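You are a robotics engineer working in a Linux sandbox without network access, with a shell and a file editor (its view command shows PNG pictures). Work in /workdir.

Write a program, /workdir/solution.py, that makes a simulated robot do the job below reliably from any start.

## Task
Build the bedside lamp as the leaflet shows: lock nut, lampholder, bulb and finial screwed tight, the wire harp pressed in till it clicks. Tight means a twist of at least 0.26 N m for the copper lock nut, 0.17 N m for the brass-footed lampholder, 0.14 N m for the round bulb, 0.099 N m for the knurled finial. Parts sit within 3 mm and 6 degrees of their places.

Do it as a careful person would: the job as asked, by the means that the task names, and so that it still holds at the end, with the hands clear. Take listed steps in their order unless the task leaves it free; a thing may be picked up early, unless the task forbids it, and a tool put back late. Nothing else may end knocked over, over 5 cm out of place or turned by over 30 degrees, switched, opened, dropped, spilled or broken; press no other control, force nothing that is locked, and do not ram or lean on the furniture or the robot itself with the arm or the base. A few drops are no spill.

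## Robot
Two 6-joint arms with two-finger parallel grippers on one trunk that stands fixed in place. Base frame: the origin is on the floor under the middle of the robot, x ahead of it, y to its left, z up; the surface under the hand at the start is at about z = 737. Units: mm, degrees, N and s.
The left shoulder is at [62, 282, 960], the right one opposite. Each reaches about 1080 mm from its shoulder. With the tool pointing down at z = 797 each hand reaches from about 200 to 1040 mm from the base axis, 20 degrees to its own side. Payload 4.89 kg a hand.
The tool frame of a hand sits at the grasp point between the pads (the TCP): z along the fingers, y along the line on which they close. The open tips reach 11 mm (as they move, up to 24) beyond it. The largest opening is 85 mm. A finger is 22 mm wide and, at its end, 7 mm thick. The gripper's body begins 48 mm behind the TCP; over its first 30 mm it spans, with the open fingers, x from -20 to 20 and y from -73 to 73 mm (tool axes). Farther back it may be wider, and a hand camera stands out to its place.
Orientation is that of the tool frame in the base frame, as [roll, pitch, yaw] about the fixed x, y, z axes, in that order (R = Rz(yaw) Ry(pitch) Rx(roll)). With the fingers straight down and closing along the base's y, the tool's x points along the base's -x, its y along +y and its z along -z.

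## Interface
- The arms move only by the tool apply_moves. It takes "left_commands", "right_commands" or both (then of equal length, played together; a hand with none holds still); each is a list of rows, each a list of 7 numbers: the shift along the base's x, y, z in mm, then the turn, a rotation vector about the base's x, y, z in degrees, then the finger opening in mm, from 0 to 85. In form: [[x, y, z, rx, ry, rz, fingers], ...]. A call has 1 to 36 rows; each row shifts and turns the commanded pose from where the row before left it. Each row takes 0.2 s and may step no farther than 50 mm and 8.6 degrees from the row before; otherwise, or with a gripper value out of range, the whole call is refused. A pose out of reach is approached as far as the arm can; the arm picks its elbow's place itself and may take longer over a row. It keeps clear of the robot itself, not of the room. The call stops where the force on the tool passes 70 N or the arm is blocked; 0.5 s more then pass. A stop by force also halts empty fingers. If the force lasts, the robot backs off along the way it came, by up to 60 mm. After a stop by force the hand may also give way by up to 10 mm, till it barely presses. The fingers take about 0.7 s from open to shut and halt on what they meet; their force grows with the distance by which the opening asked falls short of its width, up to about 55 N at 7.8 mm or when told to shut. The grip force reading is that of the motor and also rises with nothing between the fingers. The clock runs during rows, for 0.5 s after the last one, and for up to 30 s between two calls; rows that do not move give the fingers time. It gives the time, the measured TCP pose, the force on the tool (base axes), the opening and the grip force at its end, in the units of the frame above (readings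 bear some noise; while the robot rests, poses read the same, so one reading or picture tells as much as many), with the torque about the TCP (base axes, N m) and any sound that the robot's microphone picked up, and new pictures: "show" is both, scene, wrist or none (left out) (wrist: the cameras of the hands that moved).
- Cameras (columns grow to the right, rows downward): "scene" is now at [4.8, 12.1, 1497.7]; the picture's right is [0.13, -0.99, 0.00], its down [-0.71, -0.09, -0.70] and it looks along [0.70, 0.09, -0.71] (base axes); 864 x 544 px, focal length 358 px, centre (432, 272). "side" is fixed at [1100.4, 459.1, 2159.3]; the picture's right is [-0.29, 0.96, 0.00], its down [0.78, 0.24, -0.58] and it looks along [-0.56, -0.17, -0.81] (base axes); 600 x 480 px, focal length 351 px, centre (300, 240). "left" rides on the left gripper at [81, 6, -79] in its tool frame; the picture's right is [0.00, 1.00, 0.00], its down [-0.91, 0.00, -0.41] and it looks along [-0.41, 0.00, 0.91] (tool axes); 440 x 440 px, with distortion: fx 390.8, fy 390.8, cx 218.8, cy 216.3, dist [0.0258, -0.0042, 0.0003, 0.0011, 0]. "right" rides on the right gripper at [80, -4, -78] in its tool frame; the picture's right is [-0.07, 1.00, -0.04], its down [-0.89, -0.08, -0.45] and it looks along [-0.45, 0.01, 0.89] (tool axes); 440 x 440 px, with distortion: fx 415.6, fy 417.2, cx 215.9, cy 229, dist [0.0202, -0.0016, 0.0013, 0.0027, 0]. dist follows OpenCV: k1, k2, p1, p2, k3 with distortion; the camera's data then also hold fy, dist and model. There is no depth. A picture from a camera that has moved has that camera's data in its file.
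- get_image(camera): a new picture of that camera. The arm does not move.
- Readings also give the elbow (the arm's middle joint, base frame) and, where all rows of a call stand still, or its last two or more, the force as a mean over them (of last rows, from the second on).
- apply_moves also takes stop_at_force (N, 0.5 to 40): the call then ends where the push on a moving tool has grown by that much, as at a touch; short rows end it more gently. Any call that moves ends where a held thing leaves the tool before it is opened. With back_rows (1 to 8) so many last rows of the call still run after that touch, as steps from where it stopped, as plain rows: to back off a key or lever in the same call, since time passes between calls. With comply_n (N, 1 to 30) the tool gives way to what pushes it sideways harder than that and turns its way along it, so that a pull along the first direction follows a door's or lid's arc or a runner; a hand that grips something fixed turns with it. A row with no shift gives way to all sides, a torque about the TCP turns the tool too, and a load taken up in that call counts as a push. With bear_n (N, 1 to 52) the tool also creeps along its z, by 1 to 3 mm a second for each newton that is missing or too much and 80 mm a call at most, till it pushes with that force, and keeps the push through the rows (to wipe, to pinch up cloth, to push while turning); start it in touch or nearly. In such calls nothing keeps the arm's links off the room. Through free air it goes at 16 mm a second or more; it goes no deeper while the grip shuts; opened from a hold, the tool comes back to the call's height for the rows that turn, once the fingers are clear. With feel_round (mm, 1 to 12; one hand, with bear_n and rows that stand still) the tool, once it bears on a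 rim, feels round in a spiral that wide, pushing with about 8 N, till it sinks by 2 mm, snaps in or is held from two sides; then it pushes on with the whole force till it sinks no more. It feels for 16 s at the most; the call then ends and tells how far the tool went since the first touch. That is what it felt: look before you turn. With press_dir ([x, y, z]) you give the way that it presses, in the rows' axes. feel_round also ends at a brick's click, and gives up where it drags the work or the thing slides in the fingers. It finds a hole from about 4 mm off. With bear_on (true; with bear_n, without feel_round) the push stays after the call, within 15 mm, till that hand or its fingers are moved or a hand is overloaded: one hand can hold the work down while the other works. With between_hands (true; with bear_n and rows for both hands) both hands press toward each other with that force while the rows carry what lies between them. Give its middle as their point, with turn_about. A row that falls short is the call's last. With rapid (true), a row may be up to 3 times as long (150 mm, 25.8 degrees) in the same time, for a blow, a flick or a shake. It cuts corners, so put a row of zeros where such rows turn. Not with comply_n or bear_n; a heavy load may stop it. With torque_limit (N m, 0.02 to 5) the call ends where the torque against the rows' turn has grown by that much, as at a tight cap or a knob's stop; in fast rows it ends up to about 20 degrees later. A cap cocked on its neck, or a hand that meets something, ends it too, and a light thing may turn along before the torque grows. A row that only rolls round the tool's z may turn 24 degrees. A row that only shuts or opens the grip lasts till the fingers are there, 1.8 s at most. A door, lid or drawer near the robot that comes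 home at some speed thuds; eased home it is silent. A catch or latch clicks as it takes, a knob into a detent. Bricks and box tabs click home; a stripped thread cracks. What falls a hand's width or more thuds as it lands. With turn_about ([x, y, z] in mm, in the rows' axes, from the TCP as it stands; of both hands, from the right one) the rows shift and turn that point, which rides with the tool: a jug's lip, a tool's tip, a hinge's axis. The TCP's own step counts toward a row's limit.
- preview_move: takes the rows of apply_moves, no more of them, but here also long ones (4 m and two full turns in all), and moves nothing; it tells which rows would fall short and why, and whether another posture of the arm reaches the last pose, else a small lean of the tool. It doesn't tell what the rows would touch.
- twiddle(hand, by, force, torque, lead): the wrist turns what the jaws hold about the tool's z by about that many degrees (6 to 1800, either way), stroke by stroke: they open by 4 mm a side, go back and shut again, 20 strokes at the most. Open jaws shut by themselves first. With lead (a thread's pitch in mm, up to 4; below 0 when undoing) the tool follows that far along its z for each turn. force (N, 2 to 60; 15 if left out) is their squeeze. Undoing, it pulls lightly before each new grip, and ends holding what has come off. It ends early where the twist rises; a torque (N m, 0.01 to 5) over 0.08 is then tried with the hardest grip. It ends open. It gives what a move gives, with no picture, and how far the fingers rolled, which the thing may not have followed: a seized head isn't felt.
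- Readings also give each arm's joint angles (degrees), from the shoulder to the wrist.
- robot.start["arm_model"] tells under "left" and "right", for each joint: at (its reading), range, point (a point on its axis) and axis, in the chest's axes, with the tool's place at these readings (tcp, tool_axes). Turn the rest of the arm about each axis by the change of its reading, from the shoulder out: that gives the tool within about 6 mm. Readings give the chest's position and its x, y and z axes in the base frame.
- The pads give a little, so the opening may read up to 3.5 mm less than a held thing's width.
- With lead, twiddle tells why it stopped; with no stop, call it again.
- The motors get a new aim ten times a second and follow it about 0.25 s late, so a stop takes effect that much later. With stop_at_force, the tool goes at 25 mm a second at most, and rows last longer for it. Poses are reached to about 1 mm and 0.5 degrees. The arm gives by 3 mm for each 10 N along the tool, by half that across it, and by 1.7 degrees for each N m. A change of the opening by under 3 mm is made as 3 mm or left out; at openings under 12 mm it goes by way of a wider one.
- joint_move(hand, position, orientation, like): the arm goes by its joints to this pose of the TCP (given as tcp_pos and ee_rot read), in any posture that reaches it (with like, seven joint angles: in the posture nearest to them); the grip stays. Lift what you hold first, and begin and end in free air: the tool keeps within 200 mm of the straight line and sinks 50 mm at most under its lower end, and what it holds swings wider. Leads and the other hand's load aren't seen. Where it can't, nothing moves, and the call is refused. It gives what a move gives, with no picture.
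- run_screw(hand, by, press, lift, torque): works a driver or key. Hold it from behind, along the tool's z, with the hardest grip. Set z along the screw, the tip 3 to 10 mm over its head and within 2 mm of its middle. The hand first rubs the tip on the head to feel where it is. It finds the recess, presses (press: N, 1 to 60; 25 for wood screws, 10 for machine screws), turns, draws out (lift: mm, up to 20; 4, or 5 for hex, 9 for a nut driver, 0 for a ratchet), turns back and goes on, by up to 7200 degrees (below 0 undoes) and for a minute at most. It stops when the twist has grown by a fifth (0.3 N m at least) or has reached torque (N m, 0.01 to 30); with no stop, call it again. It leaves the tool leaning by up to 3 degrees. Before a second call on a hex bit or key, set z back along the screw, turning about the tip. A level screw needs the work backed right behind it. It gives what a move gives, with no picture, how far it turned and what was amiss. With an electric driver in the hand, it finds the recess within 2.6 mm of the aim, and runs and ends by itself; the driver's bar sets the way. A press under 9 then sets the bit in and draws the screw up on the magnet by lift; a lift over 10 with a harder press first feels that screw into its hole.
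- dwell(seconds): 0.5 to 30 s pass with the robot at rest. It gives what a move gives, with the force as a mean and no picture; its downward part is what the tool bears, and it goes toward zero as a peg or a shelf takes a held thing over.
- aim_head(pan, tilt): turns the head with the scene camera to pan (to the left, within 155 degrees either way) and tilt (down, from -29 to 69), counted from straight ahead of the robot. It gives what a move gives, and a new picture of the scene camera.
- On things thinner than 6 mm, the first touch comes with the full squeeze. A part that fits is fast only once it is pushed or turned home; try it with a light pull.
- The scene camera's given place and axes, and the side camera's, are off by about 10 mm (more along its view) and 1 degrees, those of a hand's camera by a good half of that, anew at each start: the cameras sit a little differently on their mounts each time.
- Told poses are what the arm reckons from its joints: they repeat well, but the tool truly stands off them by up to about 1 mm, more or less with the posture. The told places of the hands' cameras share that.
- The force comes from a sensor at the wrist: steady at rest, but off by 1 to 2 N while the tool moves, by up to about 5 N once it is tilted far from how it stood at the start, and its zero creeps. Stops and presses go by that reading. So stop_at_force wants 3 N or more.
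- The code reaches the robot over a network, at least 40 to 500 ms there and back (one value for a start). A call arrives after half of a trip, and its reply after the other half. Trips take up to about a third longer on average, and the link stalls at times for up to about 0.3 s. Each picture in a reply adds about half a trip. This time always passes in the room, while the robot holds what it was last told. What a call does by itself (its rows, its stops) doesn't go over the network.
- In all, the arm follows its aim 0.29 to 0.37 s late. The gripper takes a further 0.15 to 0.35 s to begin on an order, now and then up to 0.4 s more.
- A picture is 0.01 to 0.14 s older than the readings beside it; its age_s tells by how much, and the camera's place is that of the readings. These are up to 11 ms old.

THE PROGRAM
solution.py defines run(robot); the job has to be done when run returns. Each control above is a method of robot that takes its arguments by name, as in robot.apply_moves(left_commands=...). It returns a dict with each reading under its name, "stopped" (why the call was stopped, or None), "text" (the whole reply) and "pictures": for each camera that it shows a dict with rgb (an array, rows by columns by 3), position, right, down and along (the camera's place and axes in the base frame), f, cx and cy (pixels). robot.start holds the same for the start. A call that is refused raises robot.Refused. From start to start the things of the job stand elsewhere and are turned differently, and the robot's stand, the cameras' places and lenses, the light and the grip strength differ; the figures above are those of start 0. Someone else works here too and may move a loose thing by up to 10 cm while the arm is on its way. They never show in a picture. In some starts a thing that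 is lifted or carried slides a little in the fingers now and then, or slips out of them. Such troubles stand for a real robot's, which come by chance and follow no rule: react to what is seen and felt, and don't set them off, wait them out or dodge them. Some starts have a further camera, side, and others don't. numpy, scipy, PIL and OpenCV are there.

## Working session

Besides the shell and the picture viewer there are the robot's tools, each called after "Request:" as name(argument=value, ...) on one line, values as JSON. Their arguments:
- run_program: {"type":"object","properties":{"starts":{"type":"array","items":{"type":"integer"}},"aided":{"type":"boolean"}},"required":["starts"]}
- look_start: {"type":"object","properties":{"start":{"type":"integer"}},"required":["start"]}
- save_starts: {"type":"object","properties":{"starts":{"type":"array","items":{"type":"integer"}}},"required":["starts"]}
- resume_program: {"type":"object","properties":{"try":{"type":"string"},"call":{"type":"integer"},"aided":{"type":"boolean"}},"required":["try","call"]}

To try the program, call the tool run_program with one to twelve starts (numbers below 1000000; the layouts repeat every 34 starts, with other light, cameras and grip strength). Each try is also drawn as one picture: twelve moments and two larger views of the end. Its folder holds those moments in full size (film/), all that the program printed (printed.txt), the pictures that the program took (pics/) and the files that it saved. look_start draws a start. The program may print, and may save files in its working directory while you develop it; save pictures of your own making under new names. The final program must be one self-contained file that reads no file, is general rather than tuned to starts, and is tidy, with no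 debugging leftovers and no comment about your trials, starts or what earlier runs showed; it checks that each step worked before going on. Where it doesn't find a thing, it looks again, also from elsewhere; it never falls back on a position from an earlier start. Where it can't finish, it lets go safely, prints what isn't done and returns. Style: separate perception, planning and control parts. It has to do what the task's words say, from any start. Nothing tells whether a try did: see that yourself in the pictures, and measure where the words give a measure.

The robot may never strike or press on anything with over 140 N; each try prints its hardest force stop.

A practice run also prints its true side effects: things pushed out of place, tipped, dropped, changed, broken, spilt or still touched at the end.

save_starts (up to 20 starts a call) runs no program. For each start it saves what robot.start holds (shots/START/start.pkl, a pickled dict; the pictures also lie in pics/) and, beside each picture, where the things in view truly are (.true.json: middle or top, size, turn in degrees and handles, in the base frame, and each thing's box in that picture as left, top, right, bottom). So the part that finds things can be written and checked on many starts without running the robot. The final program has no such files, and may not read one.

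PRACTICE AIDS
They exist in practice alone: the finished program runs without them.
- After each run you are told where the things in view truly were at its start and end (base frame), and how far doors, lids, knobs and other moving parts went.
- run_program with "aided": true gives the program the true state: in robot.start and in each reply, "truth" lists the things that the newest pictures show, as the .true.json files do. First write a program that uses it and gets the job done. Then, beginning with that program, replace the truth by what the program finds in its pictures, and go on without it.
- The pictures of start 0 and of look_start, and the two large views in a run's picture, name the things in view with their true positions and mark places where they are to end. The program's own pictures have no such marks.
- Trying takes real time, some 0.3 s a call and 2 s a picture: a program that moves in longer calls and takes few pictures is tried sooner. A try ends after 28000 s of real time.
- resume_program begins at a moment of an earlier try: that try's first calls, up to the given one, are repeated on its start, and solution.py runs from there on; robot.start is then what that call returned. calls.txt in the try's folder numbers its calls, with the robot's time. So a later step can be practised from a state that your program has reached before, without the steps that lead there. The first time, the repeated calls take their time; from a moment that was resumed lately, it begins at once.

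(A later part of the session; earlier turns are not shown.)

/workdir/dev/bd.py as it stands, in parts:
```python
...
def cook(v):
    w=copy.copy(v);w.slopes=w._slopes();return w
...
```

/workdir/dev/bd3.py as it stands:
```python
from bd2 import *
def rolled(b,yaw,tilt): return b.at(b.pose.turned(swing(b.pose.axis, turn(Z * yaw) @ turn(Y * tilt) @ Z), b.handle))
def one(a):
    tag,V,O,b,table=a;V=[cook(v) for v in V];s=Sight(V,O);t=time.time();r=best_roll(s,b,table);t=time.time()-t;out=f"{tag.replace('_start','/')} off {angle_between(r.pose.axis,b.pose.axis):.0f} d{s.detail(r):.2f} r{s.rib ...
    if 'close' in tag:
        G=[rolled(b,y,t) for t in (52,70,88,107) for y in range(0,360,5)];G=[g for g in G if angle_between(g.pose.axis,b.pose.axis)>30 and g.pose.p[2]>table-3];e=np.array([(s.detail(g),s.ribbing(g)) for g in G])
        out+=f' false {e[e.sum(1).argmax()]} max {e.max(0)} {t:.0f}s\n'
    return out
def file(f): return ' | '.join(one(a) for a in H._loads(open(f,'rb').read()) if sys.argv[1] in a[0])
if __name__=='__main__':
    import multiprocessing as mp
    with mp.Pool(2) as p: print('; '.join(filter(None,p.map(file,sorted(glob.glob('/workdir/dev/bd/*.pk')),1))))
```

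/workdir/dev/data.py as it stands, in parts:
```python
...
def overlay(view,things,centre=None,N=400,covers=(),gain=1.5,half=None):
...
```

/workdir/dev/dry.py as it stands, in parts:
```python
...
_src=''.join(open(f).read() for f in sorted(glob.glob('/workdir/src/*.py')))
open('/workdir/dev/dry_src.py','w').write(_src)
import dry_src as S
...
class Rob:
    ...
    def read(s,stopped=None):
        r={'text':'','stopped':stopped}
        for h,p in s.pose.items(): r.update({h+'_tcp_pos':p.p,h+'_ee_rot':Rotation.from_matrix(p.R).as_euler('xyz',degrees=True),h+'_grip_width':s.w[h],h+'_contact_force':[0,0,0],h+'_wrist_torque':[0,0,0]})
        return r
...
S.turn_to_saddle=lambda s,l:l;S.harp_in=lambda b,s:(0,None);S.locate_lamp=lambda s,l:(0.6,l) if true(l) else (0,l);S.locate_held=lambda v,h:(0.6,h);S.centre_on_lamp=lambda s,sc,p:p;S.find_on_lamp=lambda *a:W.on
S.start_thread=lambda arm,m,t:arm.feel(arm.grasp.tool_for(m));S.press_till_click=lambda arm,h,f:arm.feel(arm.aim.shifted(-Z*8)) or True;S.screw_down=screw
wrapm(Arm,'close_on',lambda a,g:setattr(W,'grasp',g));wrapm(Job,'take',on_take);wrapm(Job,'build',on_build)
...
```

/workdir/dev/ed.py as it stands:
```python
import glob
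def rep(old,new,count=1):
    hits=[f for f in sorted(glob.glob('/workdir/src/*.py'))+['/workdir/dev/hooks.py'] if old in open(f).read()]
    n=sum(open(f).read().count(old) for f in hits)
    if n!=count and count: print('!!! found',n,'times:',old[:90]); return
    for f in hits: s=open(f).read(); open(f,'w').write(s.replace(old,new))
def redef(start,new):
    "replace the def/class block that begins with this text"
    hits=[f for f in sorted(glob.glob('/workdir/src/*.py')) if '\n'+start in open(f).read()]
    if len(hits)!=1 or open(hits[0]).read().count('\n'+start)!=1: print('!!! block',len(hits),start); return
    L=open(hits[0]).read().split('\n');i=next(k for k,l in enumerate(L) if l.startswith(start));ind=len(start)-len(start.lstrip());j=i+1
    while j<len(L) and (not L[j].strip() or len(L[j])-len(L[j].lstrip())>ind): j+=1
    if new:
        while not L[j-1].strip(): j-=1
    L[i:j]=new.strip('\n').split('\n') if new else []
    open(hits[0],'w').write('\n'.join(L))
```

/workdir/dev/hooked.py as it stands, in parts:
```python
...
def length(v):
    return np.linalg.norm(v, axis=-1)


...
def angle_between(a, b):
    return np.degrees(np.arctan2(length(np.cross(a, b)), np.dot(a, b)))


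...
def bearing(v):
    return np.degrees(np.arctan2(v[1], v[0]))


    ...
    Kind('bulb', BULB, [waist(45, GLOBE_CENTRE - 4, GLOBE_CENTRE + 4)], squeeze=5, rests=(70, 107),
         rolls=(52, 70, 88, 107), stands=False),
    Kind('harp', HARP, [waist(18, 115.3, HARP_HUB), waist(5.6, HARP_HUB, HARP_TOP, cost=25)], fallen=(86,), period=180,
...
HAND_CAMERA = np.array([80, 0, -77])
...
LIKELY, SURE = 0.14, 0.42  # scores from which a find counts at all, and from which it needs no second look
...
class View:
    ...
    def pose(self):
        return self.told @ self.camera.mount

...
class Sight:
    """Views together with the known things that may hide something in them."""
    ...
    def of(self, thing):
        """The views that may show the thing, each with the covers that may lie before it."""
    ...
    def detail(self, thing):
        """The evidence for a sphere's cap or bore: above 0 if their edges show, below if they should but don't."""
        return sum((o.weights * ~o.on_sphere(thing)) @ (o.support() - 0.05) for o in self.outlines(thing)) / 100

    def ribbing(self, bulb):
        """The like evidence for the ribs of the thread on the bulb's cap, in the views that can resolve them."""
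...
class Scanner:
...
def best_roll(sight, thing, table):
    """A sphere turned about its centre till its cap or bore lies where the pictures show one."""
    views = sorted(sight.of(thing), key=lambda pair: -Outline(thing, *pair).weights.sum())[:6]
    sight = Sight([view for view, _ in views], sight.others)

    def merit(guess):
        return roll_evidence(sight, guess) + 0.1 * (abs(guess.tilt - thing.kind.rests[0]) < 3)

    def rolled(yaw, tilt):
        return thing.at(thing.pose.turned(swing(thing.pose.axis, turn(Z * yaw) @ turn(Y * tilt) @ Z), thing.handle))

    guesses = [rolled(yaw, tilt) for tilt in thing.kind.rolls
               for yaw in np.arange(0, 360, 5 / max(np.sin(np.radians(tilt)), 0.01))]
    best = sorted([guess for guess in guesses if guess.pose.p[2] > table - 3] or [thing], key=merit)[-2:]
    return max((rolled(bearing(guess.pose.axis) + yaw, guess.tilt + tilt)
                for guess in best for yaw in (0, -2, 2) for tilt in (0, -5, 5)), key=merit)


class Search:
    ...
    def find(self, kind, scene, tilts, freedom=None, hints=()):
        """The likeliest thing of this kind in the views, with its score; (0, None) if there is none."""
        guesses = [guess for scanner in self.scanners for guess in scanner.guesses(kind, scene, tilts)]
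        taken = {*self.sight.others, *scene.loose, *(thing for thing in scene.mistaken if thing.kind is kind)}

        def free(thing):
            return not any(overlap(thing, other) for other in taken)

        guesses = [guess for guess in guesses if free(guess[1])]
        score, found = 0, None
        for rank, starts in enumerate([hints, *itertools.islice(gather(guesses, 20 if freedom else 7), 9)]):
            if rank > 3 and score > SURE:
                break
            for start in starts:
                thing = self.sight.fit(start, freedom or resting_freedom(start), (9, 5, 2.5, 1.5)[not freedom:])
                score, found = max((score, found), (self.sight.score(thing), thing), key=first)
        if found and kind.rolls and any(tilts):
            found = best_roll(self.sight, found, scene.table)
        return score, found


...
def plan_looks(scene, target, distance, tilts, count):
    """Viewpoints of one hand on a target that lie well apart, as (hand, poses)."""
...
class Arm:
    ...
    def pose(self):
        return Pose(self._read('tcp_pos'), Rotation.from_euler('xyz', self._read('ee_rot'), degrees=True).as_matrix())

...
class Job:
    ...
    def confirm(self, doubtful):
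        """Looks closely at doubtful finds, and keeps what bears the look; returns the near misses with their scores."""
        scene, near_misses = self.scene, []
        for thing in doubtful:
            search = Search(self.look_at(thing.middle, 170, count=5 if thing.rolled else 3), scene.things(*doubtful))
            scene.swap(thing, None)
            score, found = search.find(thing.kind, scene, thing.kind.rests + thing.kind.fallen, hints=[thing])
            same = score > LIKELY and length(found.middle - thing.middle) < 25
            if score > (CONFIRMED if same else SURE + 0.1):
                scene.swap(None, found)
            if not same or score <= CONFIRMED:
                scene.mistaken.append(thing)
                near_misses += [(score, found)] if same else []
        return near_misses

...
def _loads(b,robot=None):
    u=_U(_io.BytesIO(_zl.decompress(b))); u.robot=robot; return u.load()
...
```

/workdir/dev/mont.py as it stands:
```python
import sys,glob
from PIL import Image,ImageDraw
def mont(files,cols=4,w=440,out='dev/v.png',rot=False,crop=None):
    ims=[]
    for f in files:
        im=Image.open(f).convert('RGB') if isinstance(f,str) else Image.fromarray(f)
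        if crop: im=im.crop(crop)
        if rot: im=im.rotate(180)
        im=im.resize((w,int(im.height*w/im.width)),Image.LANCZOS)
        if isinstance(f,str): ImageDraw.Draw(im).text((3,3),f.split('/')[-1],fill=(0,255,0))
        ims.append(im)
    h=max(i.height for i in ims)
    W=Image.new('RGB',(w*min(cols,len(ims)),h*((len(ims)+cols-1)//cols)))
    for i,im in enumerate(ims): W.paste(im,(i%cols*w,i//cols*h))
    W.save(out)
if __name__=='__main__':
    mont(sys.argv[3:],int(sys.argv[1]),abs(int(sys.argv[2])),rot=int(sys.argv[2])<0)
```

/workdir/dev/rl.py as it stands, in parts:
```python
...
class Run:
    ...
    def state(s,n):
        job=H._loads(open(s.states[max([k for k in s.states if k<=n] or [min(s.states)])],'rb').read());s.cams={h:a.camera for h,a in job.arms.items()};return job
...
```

```bash
cd /workdir && cat > /tmp/e2.py <<'EOF'
import sys; sys.path.insert(0,'/workdir/dev')
from ed import *
rep("""    guesses = [rolled(yaw, tilt) for tilt in thing.kind.rolls
               for yaw in np.arange(0, 360, 5 / max(np.sin(np.radians(tilt)), 0.01))]
    best = sorted([guess for guess in guesses if guess.pose.p[2] > table - 3] or [thing], key=merit)[-2:]
    return max((rolled(bearing(guess.pose.axis) + yaw, guess.tilt + tilt)
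                for guess in best for yaw in (0, -2, 2) for tilt in (0, -5, 5)), key=merit)
""","""    best = [(merit(thing), thing)]
    for tilt in thing.kind.rolls:
        guesses = [rolled(yaw, tilt) for yaw in np.arange(0, 360, 5 / max(np.sin(np.radians(tilt)), 0.01))]
        best = sorted(best + [(merit(guess), guess) for guess in guesses if guess.pose.p[2] > table - 3], key=first)[-3:]
        if best[-1][0] > 1.2:
            break
    return max((rolled(bearing(guess.pose.axis) + yaw, guess.tilt + tilt)
                for _, guess in best for yaw in (0, -2, 2) for tilt in (0, -3, 3)), key=merit)
""")
rep("rolls=(52, 70, 88, 107),","rolls=(70, *range(113, 40, -6)),")
rep("if found and kind.rolls and any(tilts):","if score > LIKELY and kind.rolls and any(tilts):")
EOF
python3 /tmp/e2.py; sed -i 's/r=best_roll(s,b,table)/r=best_roll(s,rolled(b,bearing(b.pose.axis)+120,70),table)/' dev/bd3.py; (timeout 550 dev/py dev/bd3.py close > /tmp/bd3c.txt 2>&1 &) ; timeout 570 dev/py dev/dry.py n 1 2 3 4 5 6 2>&1 | tail -30 | cut -c1-420; tail -30 /tmp/bd3c.txt | cut -c1-160
```

```text
1 FAIL 1234s/77 |cup L40[har] R10 R40 |rin R25(77) |nut L0 {nut has not met its thread} R0 {nut has not met its thread} R0 {nut has not met its thread} R0 {nut has not met its thread} R0 {nut has not met its thread} R0 {nut has not met its thread} R0 {nut has not met its thread} R0 {nut has not met its thread} R0 {nut has not met its thread} {ne: nut, lampholder, bulb, harp, shade, finial}
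2 FAIL 1180s/72 |bar L0[foo] L40 HAND-bulb@close_on.set_fingers LOAD-bulb@close_on.set_fingers HAND-bulb@rise.follow LOAD-bulb@rise.follow |nut L0 {nut has not met its thread} L0 {nut has not met its thread} L0 {nut has not met its thread} L0 {nut has not met its thread} L0 {nut has not met its thread} L0 {nut has not met its thread} L0 {nut has not met its thread} L0 {nut has not met its thread} L0 {nut has not met 
3 FAIL 1238s/75 |cup L0[foo] L45 |sad L120[bul] LOAD-saddle@close_on.set_fingers LOAD-saddle@rise.follow L0 |nut L0 {nut has not met its thread} L0 {nut has not met its thread} L0 {nut has not met its thread} L0 {nut has not met its thread} L0 {nut has not met its thread} L0 {nut has not met its thread} L0 {nut has not met its thread} L0 {nut has not met its thread} L0 {nut has not met its thread} {ne: nut, lampholde
4 FAIL 1146s/61 |rin L10[foo] L20 |nut L0 {nut has not met its thread} L0 {nut has not met its thread} L0 {nut has not met its thread} L0 {nut has not met its thread} L0 {nut has not met its thread} L0 {nut has not met its thread} L0 {nut has not met its thread} L0 {nut has not met its thread} L0 {nut has not met its thread} {ne: nut, lampholder, bulb, harp, shade, finial}
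5 FAIL 1196s/61 |rin L0[foo] R40 |nut L0 {nut has not met its thread} R0 {nut has not met its thread} R0 {nut has not met its thread} R0 {nut has not met its thread} R0 {nut has not met its thread} R0 {nut has not met its thread} R0 {nut has not met its thread} R0 {nut has not met its thread} R0 {nut has not met its thread} {ne: nut, lampholder, bulb, harp, shade, finial}
6 FAIL 1143s/62 |sle L10[foo] R0 |nut R0 {nut has not met its thread} R0 {nut has not met its thread} R0 {nut has not met its thread} R0 {nut has not met its thread} R0 {nut has not met its thread} R0 {nut has not met its thread} R0 {nut has not met its thread} R0 {nut has not met its thread} R0 {nut has not met its thread} {ne: nut, lampholder, bulb, harp, shade, finial}
020/43 close off 3 d1.19 r0.02 false [ 0.4  -0.06] max [0.4 0. ] 2s
; 023/44 close off 2 d0.95 r0.00 false [ 0.28 -0.02] max [0.28 0.  ] 13s
; 023/46 close off 2 d1.67 r0.33 false [0.44 0.  ] max [0.44 0.  ] 2s
; 023/53 close off 0 d1.27 r0.11 false [ 0.33 -0.02] max [0.33 0.03] 1s
; 025/45 close off 2 d1.81 r0.54 false [ 0.23 -0.04] max [0.23 0.  ] 2s
; 025/47 close off 2 d1.87 r0.59 false [ 0.32 -0.13] max [ 0.32 -0.01] 2s
; 025/48 close off 63 d0.45 r-0.11 false [ 0.27 -0.11] max [ 0.27 -0.  ] 17s
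; 025/49 close off 3 d1.91 r1.15 false [ 0.5  -0.22] max [0.5  0.03] 2s
; 025/50 close off 2 d1.10 r0.35 false [ 0.21 -0.08] max [ 0.21 -0.02] 14s
; 025/52 close off 2 d1.47 r0.98 false [ 0.3  -0.11] max [0.3  0.01] 2s
; 025/54 close off 0 d2.44 r0.52 false [ 0.61 -0.08] max [0.61 0.  ] 2s
```

```bash
cd /workdir && sed -i 's/^S.start_thread=/_lw=S.lower;S.lower=lambda *a:_lw(*a) or True;S.start_thread=/' dev/dry.py; cat > /tmp/b48.py <<'EOF'
from bd3 import *
f=[f for f in glob.glob('/workdir/dev/bd/*.pk') if '48' in f][0]
for tag,V,O,b,table in H._loads(open(f,'rb').read()):
    if 'close' in tag:
        V=[cook(v) for v in V];s=Sight(V,O);y0=bearing(b.pose.axis);print(table,b.handle)
        for t in (41,44,47,50,53,56): print(t,round(rolled(b,0,t).pose.p[2]-table,1),[(round(s.detail(rolled(b,y0+y,t)),2).item(),round(float(s.ribbing(rolled(b,y0+y,t))),2)) for y in range(-4,17,3)])
        g=max((rolled(b,y0+y,t) for y in range(-15,16,1) for t in range(41,58,2)),key=s.detail);print(g.tilt,bearing(g.pose.axis)-y0,s.detail(g))
        mont([overlay(v,[g],N=360,covers=c) for v,c in s.of(g)],3)
EOF
dev/py /tmp/b48.py
```

```text
742.5594686581614 [738.76 -72.21 776.33]
41 -2.0 [(-0.16, 0.0), (-0.2, 0.0), (-0.21, 0.0), (-0.24, 0.0), (-0.35, 0.0), (-0.27, 0.0), (-0.16, 0.0)]
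44 -0.4 [(-0.16, 0.0), (-0.13, 0.0), (-0.21, 0.0), (-0.23, 0.0), (-0.18, 0.0), (-0.07, 0.0), (-0.11, 0.0)]
47 1.4 [(0.08, 0.0), (0.06, 0.0), (-0.09, 0.0), (-0.06, 0.0), (-0.09, 0.0), (-0.19, 0.0), (-0.22, 0.0)]
50 3.3 [(0.17, 0.0), (-0.05, 0.0), (0.17, 0.0), (0.18, 0.0), (-0.15, 0.0), (-0.23, 0.0), (-0.23, 0.0)]
53 5.2 [(-0.13, -0.01), (0.05, -0.0), (-0.05, 0.0), (-0.18, 0.0), (-0.19, 0.0), (-0.18, 0.0), (-0.27, 0.0)]
56 7.2 [(-0.04, -0.02), (-0.11, -0.01), (-0.23, -0.01), (-0.26, 0.0), (-0.17, 0.0), (-0.2, 0.0), (-0.4, 0.0)]
48.999999999997044 351.000000000076 0.2506110835130723
```

View /workdir/dev/v.png

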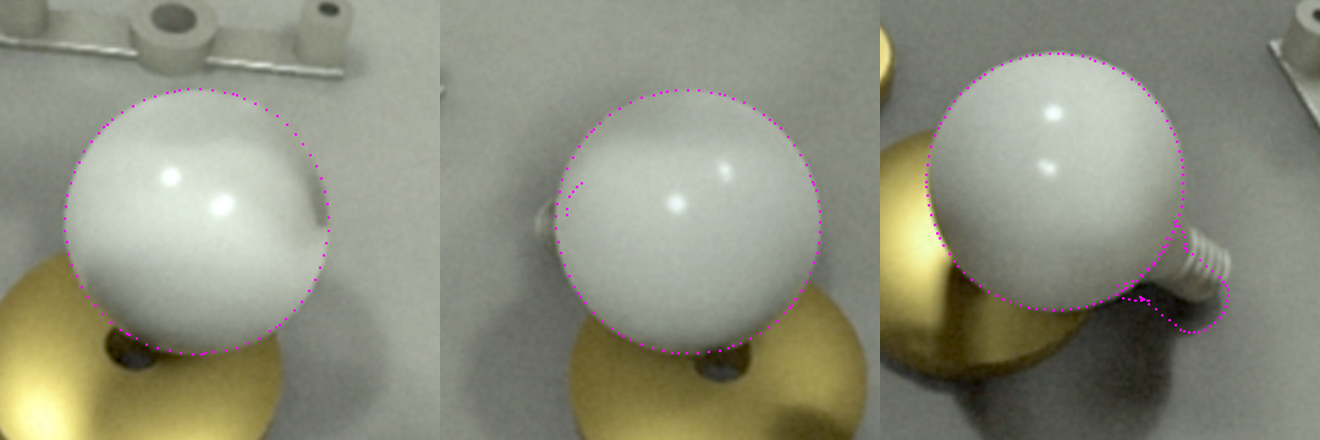

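```bash
cd /workdir && cat > /tmp/pl.py <<'EOF'
from rl import *
for name in ('025_start48','025_start54','025_start45','025_start50','025_start51'):
    R=Run(name);job=R.state(0);sc=job.scene;b=[t for t in sc.loose if t.kind.name=='bulb'][0]
    for count in (3,5,7):
        h,P=plan_looks(sc,b.middle,170,(-15,10,35),count)
        print(name,b.middle.round(),h,[(round(bearing(p(HAND_CAMERA)-b.middle)),round(angle_between(p(HAND_CAMERA)-b.middle,Z)),round(length(p(HAND_CAMERA)-b.middle))) for p in P]) if count==7 else 0
EOF
dev/py /tmp/pl.py; timeout 500 dev/py dev/bd3.py survey | cut -c1-1500
```

```text
025_start48 [748. -71. 768.] right [(-153, 7, 200), (-153, 32, 200), (137, 32, 200), (-83, 32, 200), (97, 32, 200), (-43, 32, 200), (-153, 57, 200)]
025_start54 [904. -78. 760.] right [(-48, 7, 200), (-158, 32, 200), (167, 32, 240), (-123, 32, 240), (132, 32, 240), (-88, 32, 240), (-158, 57, 240)]
025_start45 [ 667. -178.  755.] right [(-158, 7, 200), (-158, 32, 200), (132, 32, 200), (-88, 32, 200), (92, 32, 200), (-48, 32, 200), (167, 32, 240)]
025_start50 [714. -86. 760.] right [(-153, 7, 200), (-153, 32, 200), (137, 32, 200), (-83, 32, 200), (97, 32, 200), (-43, 32, 200), (172, 32, 240)]
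025_start51 [ 678. -121.  751.] right [(-154, 7, 200), (-154, 32, 200), (136, 32, 200), (-84, 32, 200), (96, 32, 200), (-44, 32, 200), (171, 32, 240)]
015/1 survey off 6 d2.64 r0.00; 015/2 survey off 4 d1.45 r0.00; 015/3 survey off 3 d1.22 r0.00; 015/4 survey off 4 d1.50 r0.00; 016/10 survey off 1 d2.82 r0.00; 016/11 survey off 0 d0.52 r0.10; 016/12 survey off 15 d1.25 r0.00; 016/13 survey off 1 d0.76 r0.00; 016/14 survey off 73 d1.18 r0.00; 016/15 survey off 1 d1.80 r0.00; 016/16 survey off 1 d1.86 r0.00; 016/5 survey off 3 d1.33 r0.00; 016/6 survey off 41 d0.37 r0.00; 016/7 survey off 3 d2.27 r0.00; 016/8 survey off 9 d1.49 r0.00; 016/9 survey off 3 d0.59 r0.00; 017/40 survey off 160 d0.38 r0.00; 017/41 survey off 3 d1.83 r0.00; 020/43 survey off 117 d0.96 r0.00; 023/44 survey off 0 d3.46 r0.00; 023/45 survey off 6 d0.48 r0.00; 023/46 survey off 5 d1.21 r0.00; 023/47 survey off 7 d0.41 r0.00; 023/48 survey off 70 d0.90 r0.00; 023/49 survey off 5 d1.38 r0.00; 023/50 survey off 3 d1.39 r0.00; 023/51 survey off 0 d0.70 r0.00; 023/52 survey off 3 d2.06 r0.00; 023/53 survey off 5 d0.59 r0.00; 023/54 survey off 2 d2.32 r0.00; 023/55 survey off 3 d1.67 r0.00; 025/45 survey off 9 d0.51 r0.00; 025/47 survey off 3 d0.39 r0.00; 025/48 survey off 70 d0.84 r0.00; 025/49 survey off 3 d1.44 r0.00; 025/50 survey off 3 d1.25 r0.00; 025/51 survey off 1 d0.70 r0.00; 025/52 survey off 2 d2.01 r0.00; 025/54 survey off 4 d2.46 r0.00
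```

```bash
cd /workdir && cat > /tmp/e3.py <<'EOF'
import sys; sys.path.insert(0,'/workdir/dev')
from ed import *
rep("if best[-1][0] > 1.2:","if best[-1][0] > 2:")
rep("length(found.middle - thing.middle) < 25","length(found.middle - thing.middle) < 30")
EOF
python3 /tmp/e3.py; (timeout 570 dev/py dev/dry.py m 7 8 9 10 11 > /tmp/d2.txt 2>&1 &) ; timeout 570 dev/py dev/dry.py n 1 2 3 4 5 6 2>&1 | tail -30 | cut -c1-330; cat /tmp/d2.txt | cut -c1-400
```

```text
1 ok 944s/59 |cup L40[har] R10 R40 |rin R25(77) 
2 ok 873s/48 |bar L0[foo] L40 HAND-bulb@close_on.set_fingers LOAD-bulb@close_on.set_fingers HAND-bulb@rise.follow LOAD-bulb@rise.follow 
3 ok 946s/52 |cup L0[foo] L45 |sad L120[bul] LOAD-saddle@close_on.set_fingers LOAD-saddle@rise.follow L0 
4 ok 886s/44 |rin L10[foo] L20 
5 ok 944s/52 |rin L0[foo] R40 |fin R129~ R129 R89 R0
6 ok 870s/52 |sle L10[foo] R0 |bul R74 LOAD-block@close_on.set_fingers LOAD-block@rise.follow 
7 ok 976s/59 |cup L0[foo] L40 |lam L90 L30 <mv> {lampholder is not where it was} L35 L0 |fin R105 R85 L0
8 ok 1051s/55 |bal R40 <mv> {ball is not where it was} R50 |sad R125[lam] <mv> {lampholder is not where it was} R45[bul] R125[lam] L15[foo] R0 
9 ok 1167s/68 |rin L15[foo] <mv> HAND-foot@drive.follow {foot is not where it was} L10[foo] L35 |bal L30 <mv> {ball is not where it was} L35 <mv> {ball is not where it was} R50 |sle R0 <mv> {sleeve is not where it was} R0 |sad R40 <mv> {saddle is not where it was} R5 |sha L30 R0 <mv> {shade is not where it was} R10 
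10 ok 957s/53 |sad R60[lam] L0[foo] L0 <mv> {saddle is not where it was} L0 |lam R60 <mv> {lampholder is not where it was} R60 L0 |bul L80 LOAD-block@close_on.set_fingers LOAD-block@rise.follow 
```

```bash
cd /workdir && pkill -f dry.py; python3 dev/build.py dev | grep -v "unused local"; df -h /workdir | tail -1; du -sh runs
```

```text
/dev/vda        252G  4.8G   77G   6% /
2.7G	runs
```

Request:
run_program(starts=[47,48,51,53,54,56,57,58,59], aided=true)

```text
start 47: the program ran to its end; ended at 2795 s after 1468 calls; force stops 0; side effects: cl shade on the floor; cl finial on the floor; picture: runs/026_start47/film.png
truly, at the start (base frame, mm): round lamp foot middle [834.0, 36.0, 829.0], turned 172.0 degrees; brass foot cup middle [822.0, 152.0, 746.0], turned -20.0 degrees; maple barrel middle [713.0, 196.0, 754.0], turned 89.0 degrees; brass ring middle [628.0, 288.0, 744.0], turned -28.0 degrees; glazed ball middle [663.0, -218.0, 761.0], turned 149.0 degrees; brass ring middle [798.0, -180.0, 744.0], turned -155.0 degrees; walnut cone middle [957.0, -98.0, 753.0], turned -82.0 degrees; black neck sleeve middle [844.0, 243.0, 747.0], turned -18.0 degrees; harp saddle middle [890.0, 179.0, 748.0], turned 127.0 degrees; linen shade middle [871.0, 399.0, 785.0], turned -95.0 degrees; copper lock nut middle [728.0, 314.0, 745.0], turned 23.0 degrees; brass-footed lampholder middle [691.0, 15.0, 755.0], turned 131.0 degrees; round bulb middle [673.0, -164.0, 757.0], turned -146.0 degrees; wire harp middle [880.0, -110.0, 807.0], turned -92.0 degrees; knurled finial middle [947.0, 21.0, 748.0], turned -131.0 degrees; lantern pane middle [639.0, 511.0, 804.0], turned -92.0 degrees
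truly, at the end (base frame, mm): 
The nut is tight at 0.50 N m.
The lampholder is tight at 0.49 N m.
The bulb is tight at 0.43 N m.
Snag: the thread does not take the finial.
Snag: stopped in row 20 (left hand): the held thing left the tool; the commanded pose is now the measured one.
Snag: the lamp does not stand where it can be seen.
Snag: the lamp does not stand where it can be seen.
Snag: the lamp does not stand where it can be seen.
Snag: the lamp does not stand where it can be seen.
Snag: the lamp does not stand where it can be seen.
Snag: the lamp does not stand where it can be seen.
Snag: the lamp does not stand where it can be seen.
Not done: finial.
calls 1468 clock 2795 cpu 452

start 48: the program ran to its end; ended at 1778 s after 865 calls; force stops 0; side effects: none; picture: runs/026_start48/film.png
truly, at the start (base frame, mm): round lamp foot middle [834.0, 189.0, 837.0], turned -72.0 degrees; brass foot cup middle [725.0, -70.0, 748.0], turned 116.0 degrees; maple barrel middle [693.0, 239.0, 756.0], turned 64.0 degrees; brass ring middle [683.0, -31.0, 746.0], turned -163.0 degrees; glazed ball middle [841.0, -168.0, 764.0], turned 79.0 degrees; brass ring middle [963.0, 119.0, 746.0], turned -51.0 degrees; walnut cone middle [842.0, 81.0, 755.0], turned 67.0 degrees; black neck sleeve middle [754.0, 283.0, 749.0], turned 74.0 degrees; harp saddle middle [810.0, -28.0, 750.0], turned -62.0 degrees; linen shade middle [868.0, 396.0, 790.0], turned 106.0 degrees; copper lock nut middle [715.0, 58.0, 747.0], turned -64.0 degrees; brass-footed lampholder middle [638.0, 368.0, 757.0], turned 27.0 degrees; round bulb middle [749.0, -71.0, 768.0], turned 11.0 degrees; wire harp middle [914.0, -28.0, 813.0], turned -86.0 degrees; knurled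 finial middle [968.0, 41.0, 750.0], turned -167.0 degrees; lantern pane middle [603.0, 560.0, 810.0], turned -86.0 degrees
truly, at the end (base frame, mm): round lamp foot middle [743.0, 254.0, 837.0], turned -79.0 degrees; brass foot cup middle [743.0, 254.0, 770.0], turned 154.0 degrees; maple barrel middle [743.0, 255.0, 790.0], turned 71.0 degrees; brass ring middle [743.0, 254.0, 808.0], turned -156.0 degrees; glazed ball middle [743.0, 254.0, 834.0], turned -32.0 degrees; brass ring middle [742.0, 255.0, 859.0], turned 17.0 degrees; walnut cone middle [743.0, 255.0, 876.0], turned 100.0 degrees; harp saddle middle [743.0, 255.0, 911.0], turned 45.0 degrees; linen shade middle [743.0, 255.0, 991.0], turned 76.0 degrees; brass-footed lampholder middle [743.0, 254.0, 945.0], turned -79.0 degrees; round bulb middle [743.0, 254.0, 983.0], turned 127.0 degrees; wire harp middle [743.0, 255.0, 974.0], turned -136.0 degrees; knurled finial middle [973.0, 55.0, 750.0], turned -131.0 degrees; lantern pane middle [603.0, 560.0, 810.0], turned -86.0 degrees; copper roof middle [497.0, 542.0, 771.0], turned -73.0 degrees; lantern pane middle [654.0, 564.0, 810.0], turned -86.0 degrees
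Snag: the barrel is not where it was.
Snag: stopped in row 7 (right hand): the held thing left the tool; the commanded pose is now the measured one.
The nut is tight at 0.36 N m.
Snag: stopped in row 13 (left hand): the held thing left the tool; the commanded pose is now the measured one.
The lampholder is tight at 0.41 N m.
The bulb is tight at 0.52 N m.
Snag: the fingers did not close on the finial.
Snag: the finial is not where it was.
Snag: no hand can get at the finial.
Snag: no hand can get at the finial.
Snag: no hand can get at the finial.
Snag: no hand can get at the finial.
Snag: no hand can get at the finial.
Snag: no hand can get at the finial.
Snag: no hand can get at the finial.
Not done: finial.
calls 865 clock 1778 cpu 265

start 51: the program ran to its end; ended at 1613 s after 828 calls; force stops 0; side effects: none; picture: runs/026_start51/film.png
truly, at the start (base frame, mm): round lamp foot middle [822.0, 147.0, 825.0], turned -43.0 degrees; brass foot cup middle [689.0, 35.0, 740.0], turned 102.0 degrees; maple barrel middle [807.0, 4.0, 748.0], turned -101.0 degrees; brass ring middle [769.0, 338.0, 739.0], turned 165.0 degrees; glazed ball middle [647.0, 220.0, 756.0], turned 13.0 degrees; brass ring middle [639.0, 7.0, 739.0], turned -119.0 degrees; walnut cone middle [774.0, -90.0, 747.0], turned -2.0 degrees; black neck sleeve middle [697.0, 190.0, 741.0], turned 147.0 degrees; harp saddle middle [927.0, 173.0, 742.0], turned 116.0 degrees; linen shade middle [884.0, 348.0, 780.0], turned -11.0 degrees; copper lock nut middle [735.0, -117.0, 740.0], turned -46.0 degrees; brass-footed lampholder middle [827.0, -105.0, 750.0], turned 66.0 degrees; round bulb middle [679.0, -122.0, 751.0], turned -103.0 degrees; wire harp middle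 [907.0, -67.0, 803.0], turned -89.0 degrees; knurled finial middle [947.0, -17.0, 742.0], turned -89.0 degrees; lantern pane middle [633.0, 538.0, 798.0], turned -89.0 degrees
truly, at the end (base frame, mm): round lamp foot middle [733.0, 91.0, 825.0], turned -45.0 degrees; brass foot cup middle [734.0, 92.0, 761.0], turned 100.0 degrees; maple barrel middle [733.0, 92.0, 780.0], turned -87.0 degrees; glazed ball middle [734.0, 91.0, 822.0], turned 41.0 degrees; walnut cone middle [734.0, 92.0, 863.0], turned 26.0 degrees; harp saddle middle [734.0, 91.0, 896.0], turned 26.0 degrees; linen shade middle [734.0, 90.0, 972.0], turned -8.0 degrees; brass-footed lampholder middle [733.0, 91.0, 928.0], turned 151.0 degrees; round bulb middle [733.0, 91.0, 964.0], turned 103.0 degrees; wire harp middle [734.0, 91.0, 956.0], turned -154.0 degrees; knurled finial middle [734.0, 91.0, 1026.0], turned -54.0 degrees; lantern pane middle [633.0, 538.0, 798.0], turned -89.0 degrees; copper roof middle [500.0, 560.0, 764.0], turned -135.0 degrees; lantern pane middle [681.0, 539.0, 798.0], turned -89.0 degrees; lantern pane middle [717.0, 540.0, 798.0], turned -89.0 degrees; roof ball middle [601.0, 648.0, 748.0], turned 99.0 degrees
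The nut is tight at 0.33 N m.
The lampholder is tight at 0.45 N m.
The bulb is tight at 0.33 N m.
The finial is tight at 0.24 N m.
The lamp is built.
calls 828 clock 1612 cpu 140

start 53: the program ran to its end; ended at 1500 s after 741 calls; force stops 0; side effects: none; picture: runs/026_start53/film.png
truly, at the start (base frame, mm): round lamp foot middle [877.0, 60.0, 838.0], turned 106.0 degrees; brass foot cup middle [695.0, 65.0, 752.0], turned -22.0 degrees; maple barrel middle [815.0, -138.0, 760.0], turned -47.0 degrees; brass ring middle [691.0, 219.0, 751.0], turned -81.0 degrees; glazed ball middle [721.0, 365.0, 768.0], turned 118.0 degrees; brass ring middle [766.0, 156.0, 751.0], turned 113.0 degrees; walnut cone middle [819.0, -50.0, 759.0], turned -80.0 degrees; black neck sleeve middle [653.0, 362.0, 753.0], turned 25.0 degrees; harp saddle middle [748.0, -249.0, 754.0], turned -77.0 degrees; linen shade middle [894.0, 281.0, 793.0], turned -71.0 degrees; copper lock nut middle [777.0, -3.0, 751.0], turned -126.0 degrees; brass-footed lampholder middle [689.0, -106.0, 762.0], turned -18.0 degrees; round bulb middle [625.0, -224.0, 763.0], turned -109.0 degrees; wire harp middle [897.0, -100.0, 815.0], turned -90.0 degrees; knurled finial middle [615.0, 82.0, 754.0], turned -3.0 degrees; lantern pane middle [637.0, 514.0, 815.0], turned -90.0 degrees
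truly, at the end (base frame, mm): round lamp foot middle [749.0, 113.0, 838.0], turned 100.0 degrees; brass foot cup middle [749.0, 112.0, 774.0], turned -32.0 degrees; maple barrel middle [749.0, 113.0, 793.0], turned -60.0 degrees; glazed ball middle [749.0, 113.0, 835.0], turned 97.0 degrees; walnut cone middle [749.0, 113.0, 876.0], turned -67.0 degrees; black neck sleeve middle [750.0, 113.0, 895.0], turned 5.0 degrees; harp saddle middle [749.0, 113.0, 909.0], turned 24.0 degrees; linen shade middle [749.0, 114.0, 986.0], turned -154.0 degrees; brass-footed lampholder middle [749.0, 113.0, 942.0], turned 155.0 degrees; round bulb middle [749.0, 113.0, 978.0], turned -7.0 degrees; wire harp middle [749.0, 113.0, 969.0], turned -157.0 degrees; knurled finial middle [749.0, 113.0, 1040.0], turned 95.0 degrees; lantern pane middle [637.0, 514.0, 815.0], turned -90.0 degrees; copper roof middle [527.0, 512.0, 780.0], turned -102.0 degrees; lantern pane middle [682.0, 513.0, 815.0], turned -90.0 degrees; lantern pane middle [727.0, 513.0, 815.0], turned -90.0 degrees
Snag: stopped in row 7 (right hand): the held thing left the tool; the commanded pose is now the measured one.
The nut is tight at 0.52 N m.
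The lampholder is tight at 0.59 N m.
The bulb is tight at 0.62 N m.
The finial is tight at 0.26 N m.
The lamp is built.
calls 741 clock 1500 cpu 135

start 54: the program ran to its end; ended at 1682 s after 783 calls; force stops 0; side effects: none; picture: runs/026_start54/film.png
truly, at the start (base frame, mm): round lamp foot middle [885.0, 146.0, 839.0], turned 177.0 degrees; brass foot cup middle [727.0, 172.0, 750.0], turned 30.0 degrees; maple barrel middle [876.0, 44.0, 758.0], turned -161.0 degrees; brass ring middle [685.0, -113.0, 748.0], turned -93.0 degrees; glazed ball middle [712.0, 376.0, 766.0], turned -57.0 degrees; brass ring middle [718.0, -29.0, 748.0], turned 83.0 degrees; walnut cone middle [1052.0, -154.0, 757.0], turned -86.0 degrees; black neck sleeve middle [990.0, 70.0, 751.0], turned 157.0 degrees; harp saddle middle [808.0, -125.0, 752.0], turned -60.0 degrees; linen shade middle [934.0, 324.0, 792.0], turned 105.0 degrees; copper lock nut middle [725.0, 241.0, 749.0], turned 53.0 degrees; brass-footed lampholder middle [649.0, 46.0, 759.0], turned -61.0 degrees; round bulb middle [896.0, -94.0, 761.0], turned -115.0 degrees; wire harp middle [945.0, -75.0, 815.0], turned -88.0 degrees; knurled finial middle [871.0, -224.0, 752.0], turned -9.0 degrees; lantern pane middle [663.0, 527.0, 811.0], turned -88.0 degrees
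truly, at the end (base frame, mm): round lamp foot middle [762.0, 138.0, 839.0], turned 174.0 degrees; brass foot cup middle [763.0, 138.0, 772.0], turned 72.0 degrees; maple barrel middle [763.0, 138.0, 792.0], turned -90.0 degrees; glazed ball middle [762.0, 138.0, 836.0], turned -54.0 degrees; walnut cone middle [763.0, 139.0, 879.0], turned -104.0 degrees; black neck sleeve middle [763.0, 138.0, 899.0], turned -162.0 degrees; harp saddle middle [763.0, 139.0, 914.0], turned 27.0 degrees; linen shade middle [763.0, 139.0, 994.0], turned 117.0 degrees; brass-footed lampholder middle [762.0, 138.0, 947.0], turned 100.0 degrees; round bulb middle [762.0, 138.0, 985.0], turned 166.0 degrees; wire harp middle [763.0, 139.0, 976.0], turned -153.0 degrees; knurled finial middle [763.0, 139.0, 1050.0], turned -122.0 degrees; lantern pane middle [662.0, 529.0, 811.0], turned -88.0 degrees; copper roof middle [542.0, 526.0, 774.0], turned -92.0 degrees; lantern pane middle [714.0, 528.0, 811.0], turned -88.0 degrees; roof ball middle [568.0, 636.0, 758.0], turned 90.0 degrees
Snag: the cup is not where it was.
The nut is tight at 0.49 N m.
The lampholder is tight at 0.67 N m.
Snag: the bulb does not sit in its place.
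The bulb is tight at 0.63 N m.
The finial is tight at 0.29 N m.
The lamp is built.
calls 783 clock 1682 cpu 165

start 56: the program ran to its end; ended at 1486 s after 759 calls; force stops 0; side effects: none; picture: runs/026_start56/film.png
truly, at the start (base frame, mm): round lamp foot middle [820.0, 106.0, 822.0], turned -69.0 degrees; brass foot cup middle [793.0, 2.0, 736.0], turned -169.0 degrees; maple barrel middle [680.0, -125.0, 744.0], turned 49.0 degrees; brass ring middle [605.0, 46.0, 734.0], turned 29.0 degrees; glazed ball middle [623.0, 220.0, 752.0], turned -102.0 degrees; brass ring middle [755.0, 249.0, 734.0], turned 89.0 degrees; walnut cone middle [693.0, 56.0, 743.0], turned 120.0 degrees; black neck sleeve middle [641.0, 118.0, 737.0], turned 77.0 degrees; harp saddle middle [640.0, -16.0, 738.0], turned 83.0 degrees; linen shade middle [807.0, 362.0, 777.0], turned -49.0 degrees; copper lock nut middle [1046.0, -112.0, 735.0], turned 122.0 degrees; brass-footed lampholder middle [931.0, 143.0, 745.0], turned 45.0 degrees; round bulb middle [946.0, 0.0, 747.0], turned -75.0 degrees; wire harp middle [872.0, -35.0, 799.0], turned -87.0 degrees; knurled finial middle [753.0, -99.0, 738.0], turned 58.0 degrees; lantern pane middle [584.0, 562.0, 791.0], turned -87.0 degrees
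truly, at the end (base frame, mm): round lamp foot middle [763.0, 143.0, 822.0], turned -72.0 degrees; brass foot cup middle [763.0, 144.0, 757.0], turned 54.0 degrees; maple barrel middle [762.0, 143.0, 777.0], turned 30.0 degrees; glazed ball middle [763.0, 143.0, 819.0], turned -105.0 degrees; walnut cone middle [762.0, 143.0, 860.0], turned 117.0 degrees; black neck sleeve middle [763.0, 143.0, 879.0], turned 133.0 degrees; harp saddle middle [763.0, 144.0, 894.0], turned -154.0 degrees; linen shade middle [762.0, 144.0, 971.0], turned -5.0 degrees; brass-footed lampholder middle [763.0, 143.0, 926.0], turned 154.0 degrees; round bulb middle [763.0, 143.0, 963.0], turned -1.0 degrees; wire harp middle [763.0, 144.0, 954.0], turned -154.0 degrees; knurled finial middle [763.0, 144.0, 1025.0], turned 178.0 degrees; lantern pane middle [584.0, 562.0, 791.0], turned -87.0 degrees; lantern pane middle [629.0, 565.0, 791.0], turned -87.0 degrees; copper roof middle [463.0, 535.0, 761.0], turned -140.0 degrees; lantern pane middle [664.0, 566.0, 791.0], turned -87.0 degrees
The nut is tight at 0.50 N m.
The lampholder is tight at 0.58 N m.
The bulb is tight at 0.68 N m.
The finial is tight at 0.26 N m.
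The lamp is built.
calls 759 clock 1486 cpu 191

start 57: the program ran to its end; ended at 1577 s after 778 calls; force stops 0; side effects: none; picture: runs/026_start57/film.png
truly, at the start (base frame, mm): round lamp foot middle [840.0, 184.0, 839.0], turned 23.0 degrees; brass foot cup middle [702.0, 250.0, 752.0], turned -105.0 degrees; maple barrel middle [972.0, -1.0, 760.0], turned 22.0 degrees; brass ring middle [824.0, -75.0, 750.0], turned -23.0 degrees; glazed ball middle [642.0, 84.0, 768.0], turned -106.0 degrees; brass ring middle [726.0, -36.0, 750.0], turned -100.0 degrees; walnut cone middle [771.0, 25.0, 759.0], turned -151.0 degrees; black neck sleeve middle [742.0, 113.0, 753.0], turned 155.0 degrees; harp saddle middle [760.0, -188.0, 754.0], turned 144.0 degrees; linen shade middle [838.0, 378.0, 793.0], turned -157.0 degrees; copper lock nut middle [666.0, 388.0, 751.0], turned -105.0 degrees; brass-footed lampholder middle [634.0, 455.0, 762.0], turned -66.0 degrees; round bulb middle [955.0, -203.0, 764.0], turned -116.0 degrees; wire harp middle [922.0, -4.0, 816.0], turned -83.0 degrees; knurled finial middle [852.0, 59.0, 754.0], turned 72.0 degrees; lantern pane middle [589.0, 571.0, 811.0], turned -83.0 degrees
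truly, at the end (base frame, mm): round lamp foot middle [677.0, 202.0, 839.0], turned 18.0 degrees; brass foot cup middle [678.0, 202.0, 774.0], turned -80.0 degrees; maple barrel middle [678.0, 202.0, 793.0], turned -14.0 degrees; glazed ball middle [678.0, 203.0, 836.0], turned -141.0 degrees; walnut cone middle [678.0, 202.0, 878.0], turned -155.0 degrees; black neck sleeve middle [678.0, 202.0, 897.0], turned 135.0 degrees; harp saddle middle [678.0, 202.0, 912.0], turned -141.0 degrees; linen shade middle [679.0, 202.0, 990.0], turned -116.0 degrees; brass-footed lampholder middle [677.0, 202.0, 945.0], turned 1.0 degrees; round bulb middle [677.0, 202.0, 982.0], turned 3.0 degrees; wire harp middle [678.0, 202.0, 973.0], turned -141.0 degrees; knurled finial middle [678.0, 202.0, 1045.0], turned 124.0 degrees; lantern pane middle [589.0, 571.0, 811.0], turned -83.0 degrees; lantern pane middle [638.0, 577.0, 811.0], turned -83.0 degrees; copper roof middle [466.0, 563.0, 780.0], turned -130.0 degrees; lantern pane middle [674.0, 581.0, 811.0], turned -83.0 degrees
Snag: the cup is not where it was.
The nut is tight at 0.58 N m.
The lampholder is tight at 0.54 N m.
The bulb is tight at 0.62 N m.
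The finial is tight at 0.28 N m.
The lamp is built.
calls 778 clock 1576 cpu 164

start 58: the program ran to its end; ended at 1836 s after 914 calls; force stops 0; side effects: none; picture: runs/026_start58/film.png
truly, at the start (base frame, mm): round lamp foot middle [770.0, 155.0, 825.0], turned 104.0 degrees; brass foot cup middle [642.0, 341.0, 740.0], turned -51.0 degrees; maple barrel middle [619.0, 123.0, 748.0], turned 34.0 degrees; brass ring middle [633.0, -4.0, 738.0], turned -83.0 degrees; glazed ball middle [612.0, 238.0, 755.0], turned 132.0 degrees; brass ring middle [820.0, 256.0, 738.0], turned 71.0 degrees; walnut cone middle [817.0, -165.0, 747.0], turned -40.0 degrees; black neck sleeve middle [861.0, 263.0, 741.0], turned 101.0 degrees; harp saddle middle [648.0, -146.0, 742.0], turned 103.0 degrees; linen shade middle [828.0, 360.0, 780.0], turned -3.0 degrees; copper lock nut middle [713.0, 0.0, 739.0], turned -3.0 degrees; brass-footed lampholder middle [924.0, 121.0, 749.0], turned 14.0 degrees; round bulb middle [758.0, -59.0, 751.0], turned -9.0 degrees; wire harp middle [887.0, -13.0, 803.0], turned -85.0 degrees; knurled finial middle [809.0, -7.0, 742.0], turned 10.0 degrees; lantern pane middle [625.0, 579.0, 793.0], turned -85.0 degrees
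truly, at the end (base frame, mm): round lamp foot middle [769.0, 155.0, 825.0], turned -93.0 degrees; brass foot cup middle [769.0, 154.0, 761.0], turned 141.0 degrees; maple barrel middle [768.0, 155.0, 780.0], turned -164.0 degrees; brass ring middle [768.0, 155.0, 797.0], turned 94.0 degrees; glazed ball middle [769.0, 155.0, 822.0], turned -54.0 degrees; brass ring middle [769.0, 154.0, 847.0], turned -54.0 degrees; walnut cone middle [769.0, 155.0, 863.0], turned 108.0 degrees; harp saddle middle [769.0, 155.0, 896.0], turned 11.0 degrees; linen shade middle [769.0, 155.0, 973.0], turned -41.0 degrees; brass-footed lampholder middle [769.0, 155.0, 929.0], turned 43.0 degrees; round bulb middle [769.0, 155.0, 965.0], turned -141.0 degrees; wire harp middle [769.0, 155.0, 956.0], turned 11.0 degrees; knurled finial middle [769.0, 155.0, 1027.0], turned -155.0 degrees; lantern pane middle [581.0, 575.0, 793.0], turned -85.0 degrees; lantern pane middle [625.0, 579.0, 793.0], turned -85.0 degrees; copper roof middle [450.0, 565.0, 766.0], turned -64.0 degrees
Snag: the ball is not where it was.
The nut is tight at 0.41 N m.
The lampholder is tight at 0.32 N m.
The bulb is tight at 0.31 N m.
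Snag: the finial lies badly in the hand.
The finial is tight at 0.26 N m.
The lamp is built.
calls 914 clock 1836 cpu 175

start 59: the program ran to its end; ended at 3492 s after 1555 calls; force stops 0; side effects: none; picture: runs/026_start59/film.png
truly, at the start (base frame, mm): round lamp foot middle [790.0, 100.0, 827.0], turned 113.0 degrees; brass foot cup middle [809.0, -10.0, 744.0], turned -178.0 degrees; maple barrel middle [681.0, 387.0, 752.0], turned 168.0 degrees; brass ring middle [621.0, 252.0, 742.0], turned -158.0 degrees; glazed ball middle [718.0, 285.0, 759.0], turned -108.0 degrees; brass ring middle [943.0, 138.0, 742.0], turned 168.0 degrees; walnut cone middle [670.0, -61.0, 751.0], turned 72.0 degrees; black neck sleeve middle [619.0, 327.0, 745.0], turned 10.0 degrees; harp saddle middle [691.0, -189.0, 746.0], turned 83.0 degrees; linen shade middle [884.0, 331.0, 783.0], turned 100.0 degrees; copper lock nut middle [649.0, 173.0, 743.0], turned -45.0 degrees; brass-footed lampholder middle [654.0, -3.0, 753.0], turned 2.0 degrees; round bulb middle [833.0, -164.0, 755.0], turned -99.0 degrees; wire harp middle [887.0, -73.0, 806.0], turned -90.0 degrees; knurled finial middle [859.0, -220.0, 746.0], turned 118.0 degrees; lantern pane middle [631.0, 540.0, 801.0], turned -90.0 degrees
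truly, at the end (base frame, mm): round lamp foot middle [738.0, 120.0, 827.0], turned 107.0 degrees; brass foot cup middle [738.0, 120.0, 765.0], turned -51.0 degrees; maple barrel middle [738.0, 120.0, 783.0], turned 175.0 degrees; glazed ball middle [738.0, 120.0, 825.0], turned -25.0 degrees; walnut cone middle [738.0, 120.0, 865.0], turned 94.0 degrees; harp saddle middle [738.0, 120.0, 898.0], turned -157.0 degrees; linen shade middle [884.0, 331.0, 783.0], turned 100.0 degrees; brass-footed lampholder middle [738.0, 120.0, 929.0], turned -13.0 degrees; round bulb middle [738.0, 120.0, 965.0], turned -49.0 degrees; wire harp middle [742.0, 124.0, 953.0], turned -167.0 degrees; knurled finial middle [859.0, -220.0, 746.0], turned 118.0 degrees; lantern pane middle [631.0, 540.0, 801.0], turned -90.0 degrees; copper roof middle [507.0, 542.0, 768.0], turned -51.0 degrees; lantern pane middle [678.0, 540.0, 801.0], turned -90.0 degrees; lantern pane middle [714.0, 540.0, 801.0], turned -90.0 degrees; roof ball middle [601.0, 648.0, 752.0], turned 103.0 degrees
Snag: the cup does not go in.
Snag: stopped in row 12 (right hand): the held thing left the tool; the commanded pose is now the measured one.
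The nut is tight at 0.44 N m.
Snag: the lampholder is not where it was.
The lampholder is tight at 0.47 N m.
The bulb is tight at 0.53 N m.
Snag: the harp lies badly in the hand.
Snag: stopped in row 10 (right hand): the held thing left the tool; the commanded pose is now the measured one.
Snag: the harp is not to be seen.
Snag: the harp is not to be seen.
Snag: the harp is not to be seen.
Snag: the hand met something above the harp.
Snag: stopped in row 3 (right hand): the held thing left the tool; the commanded pose is now the measured one.
Snag: the harp is not to be seen.
Snag: the harp is not to be seen.
Not done: harp, shade, finial.
calls 1555 clock 3492 cpu 699
```

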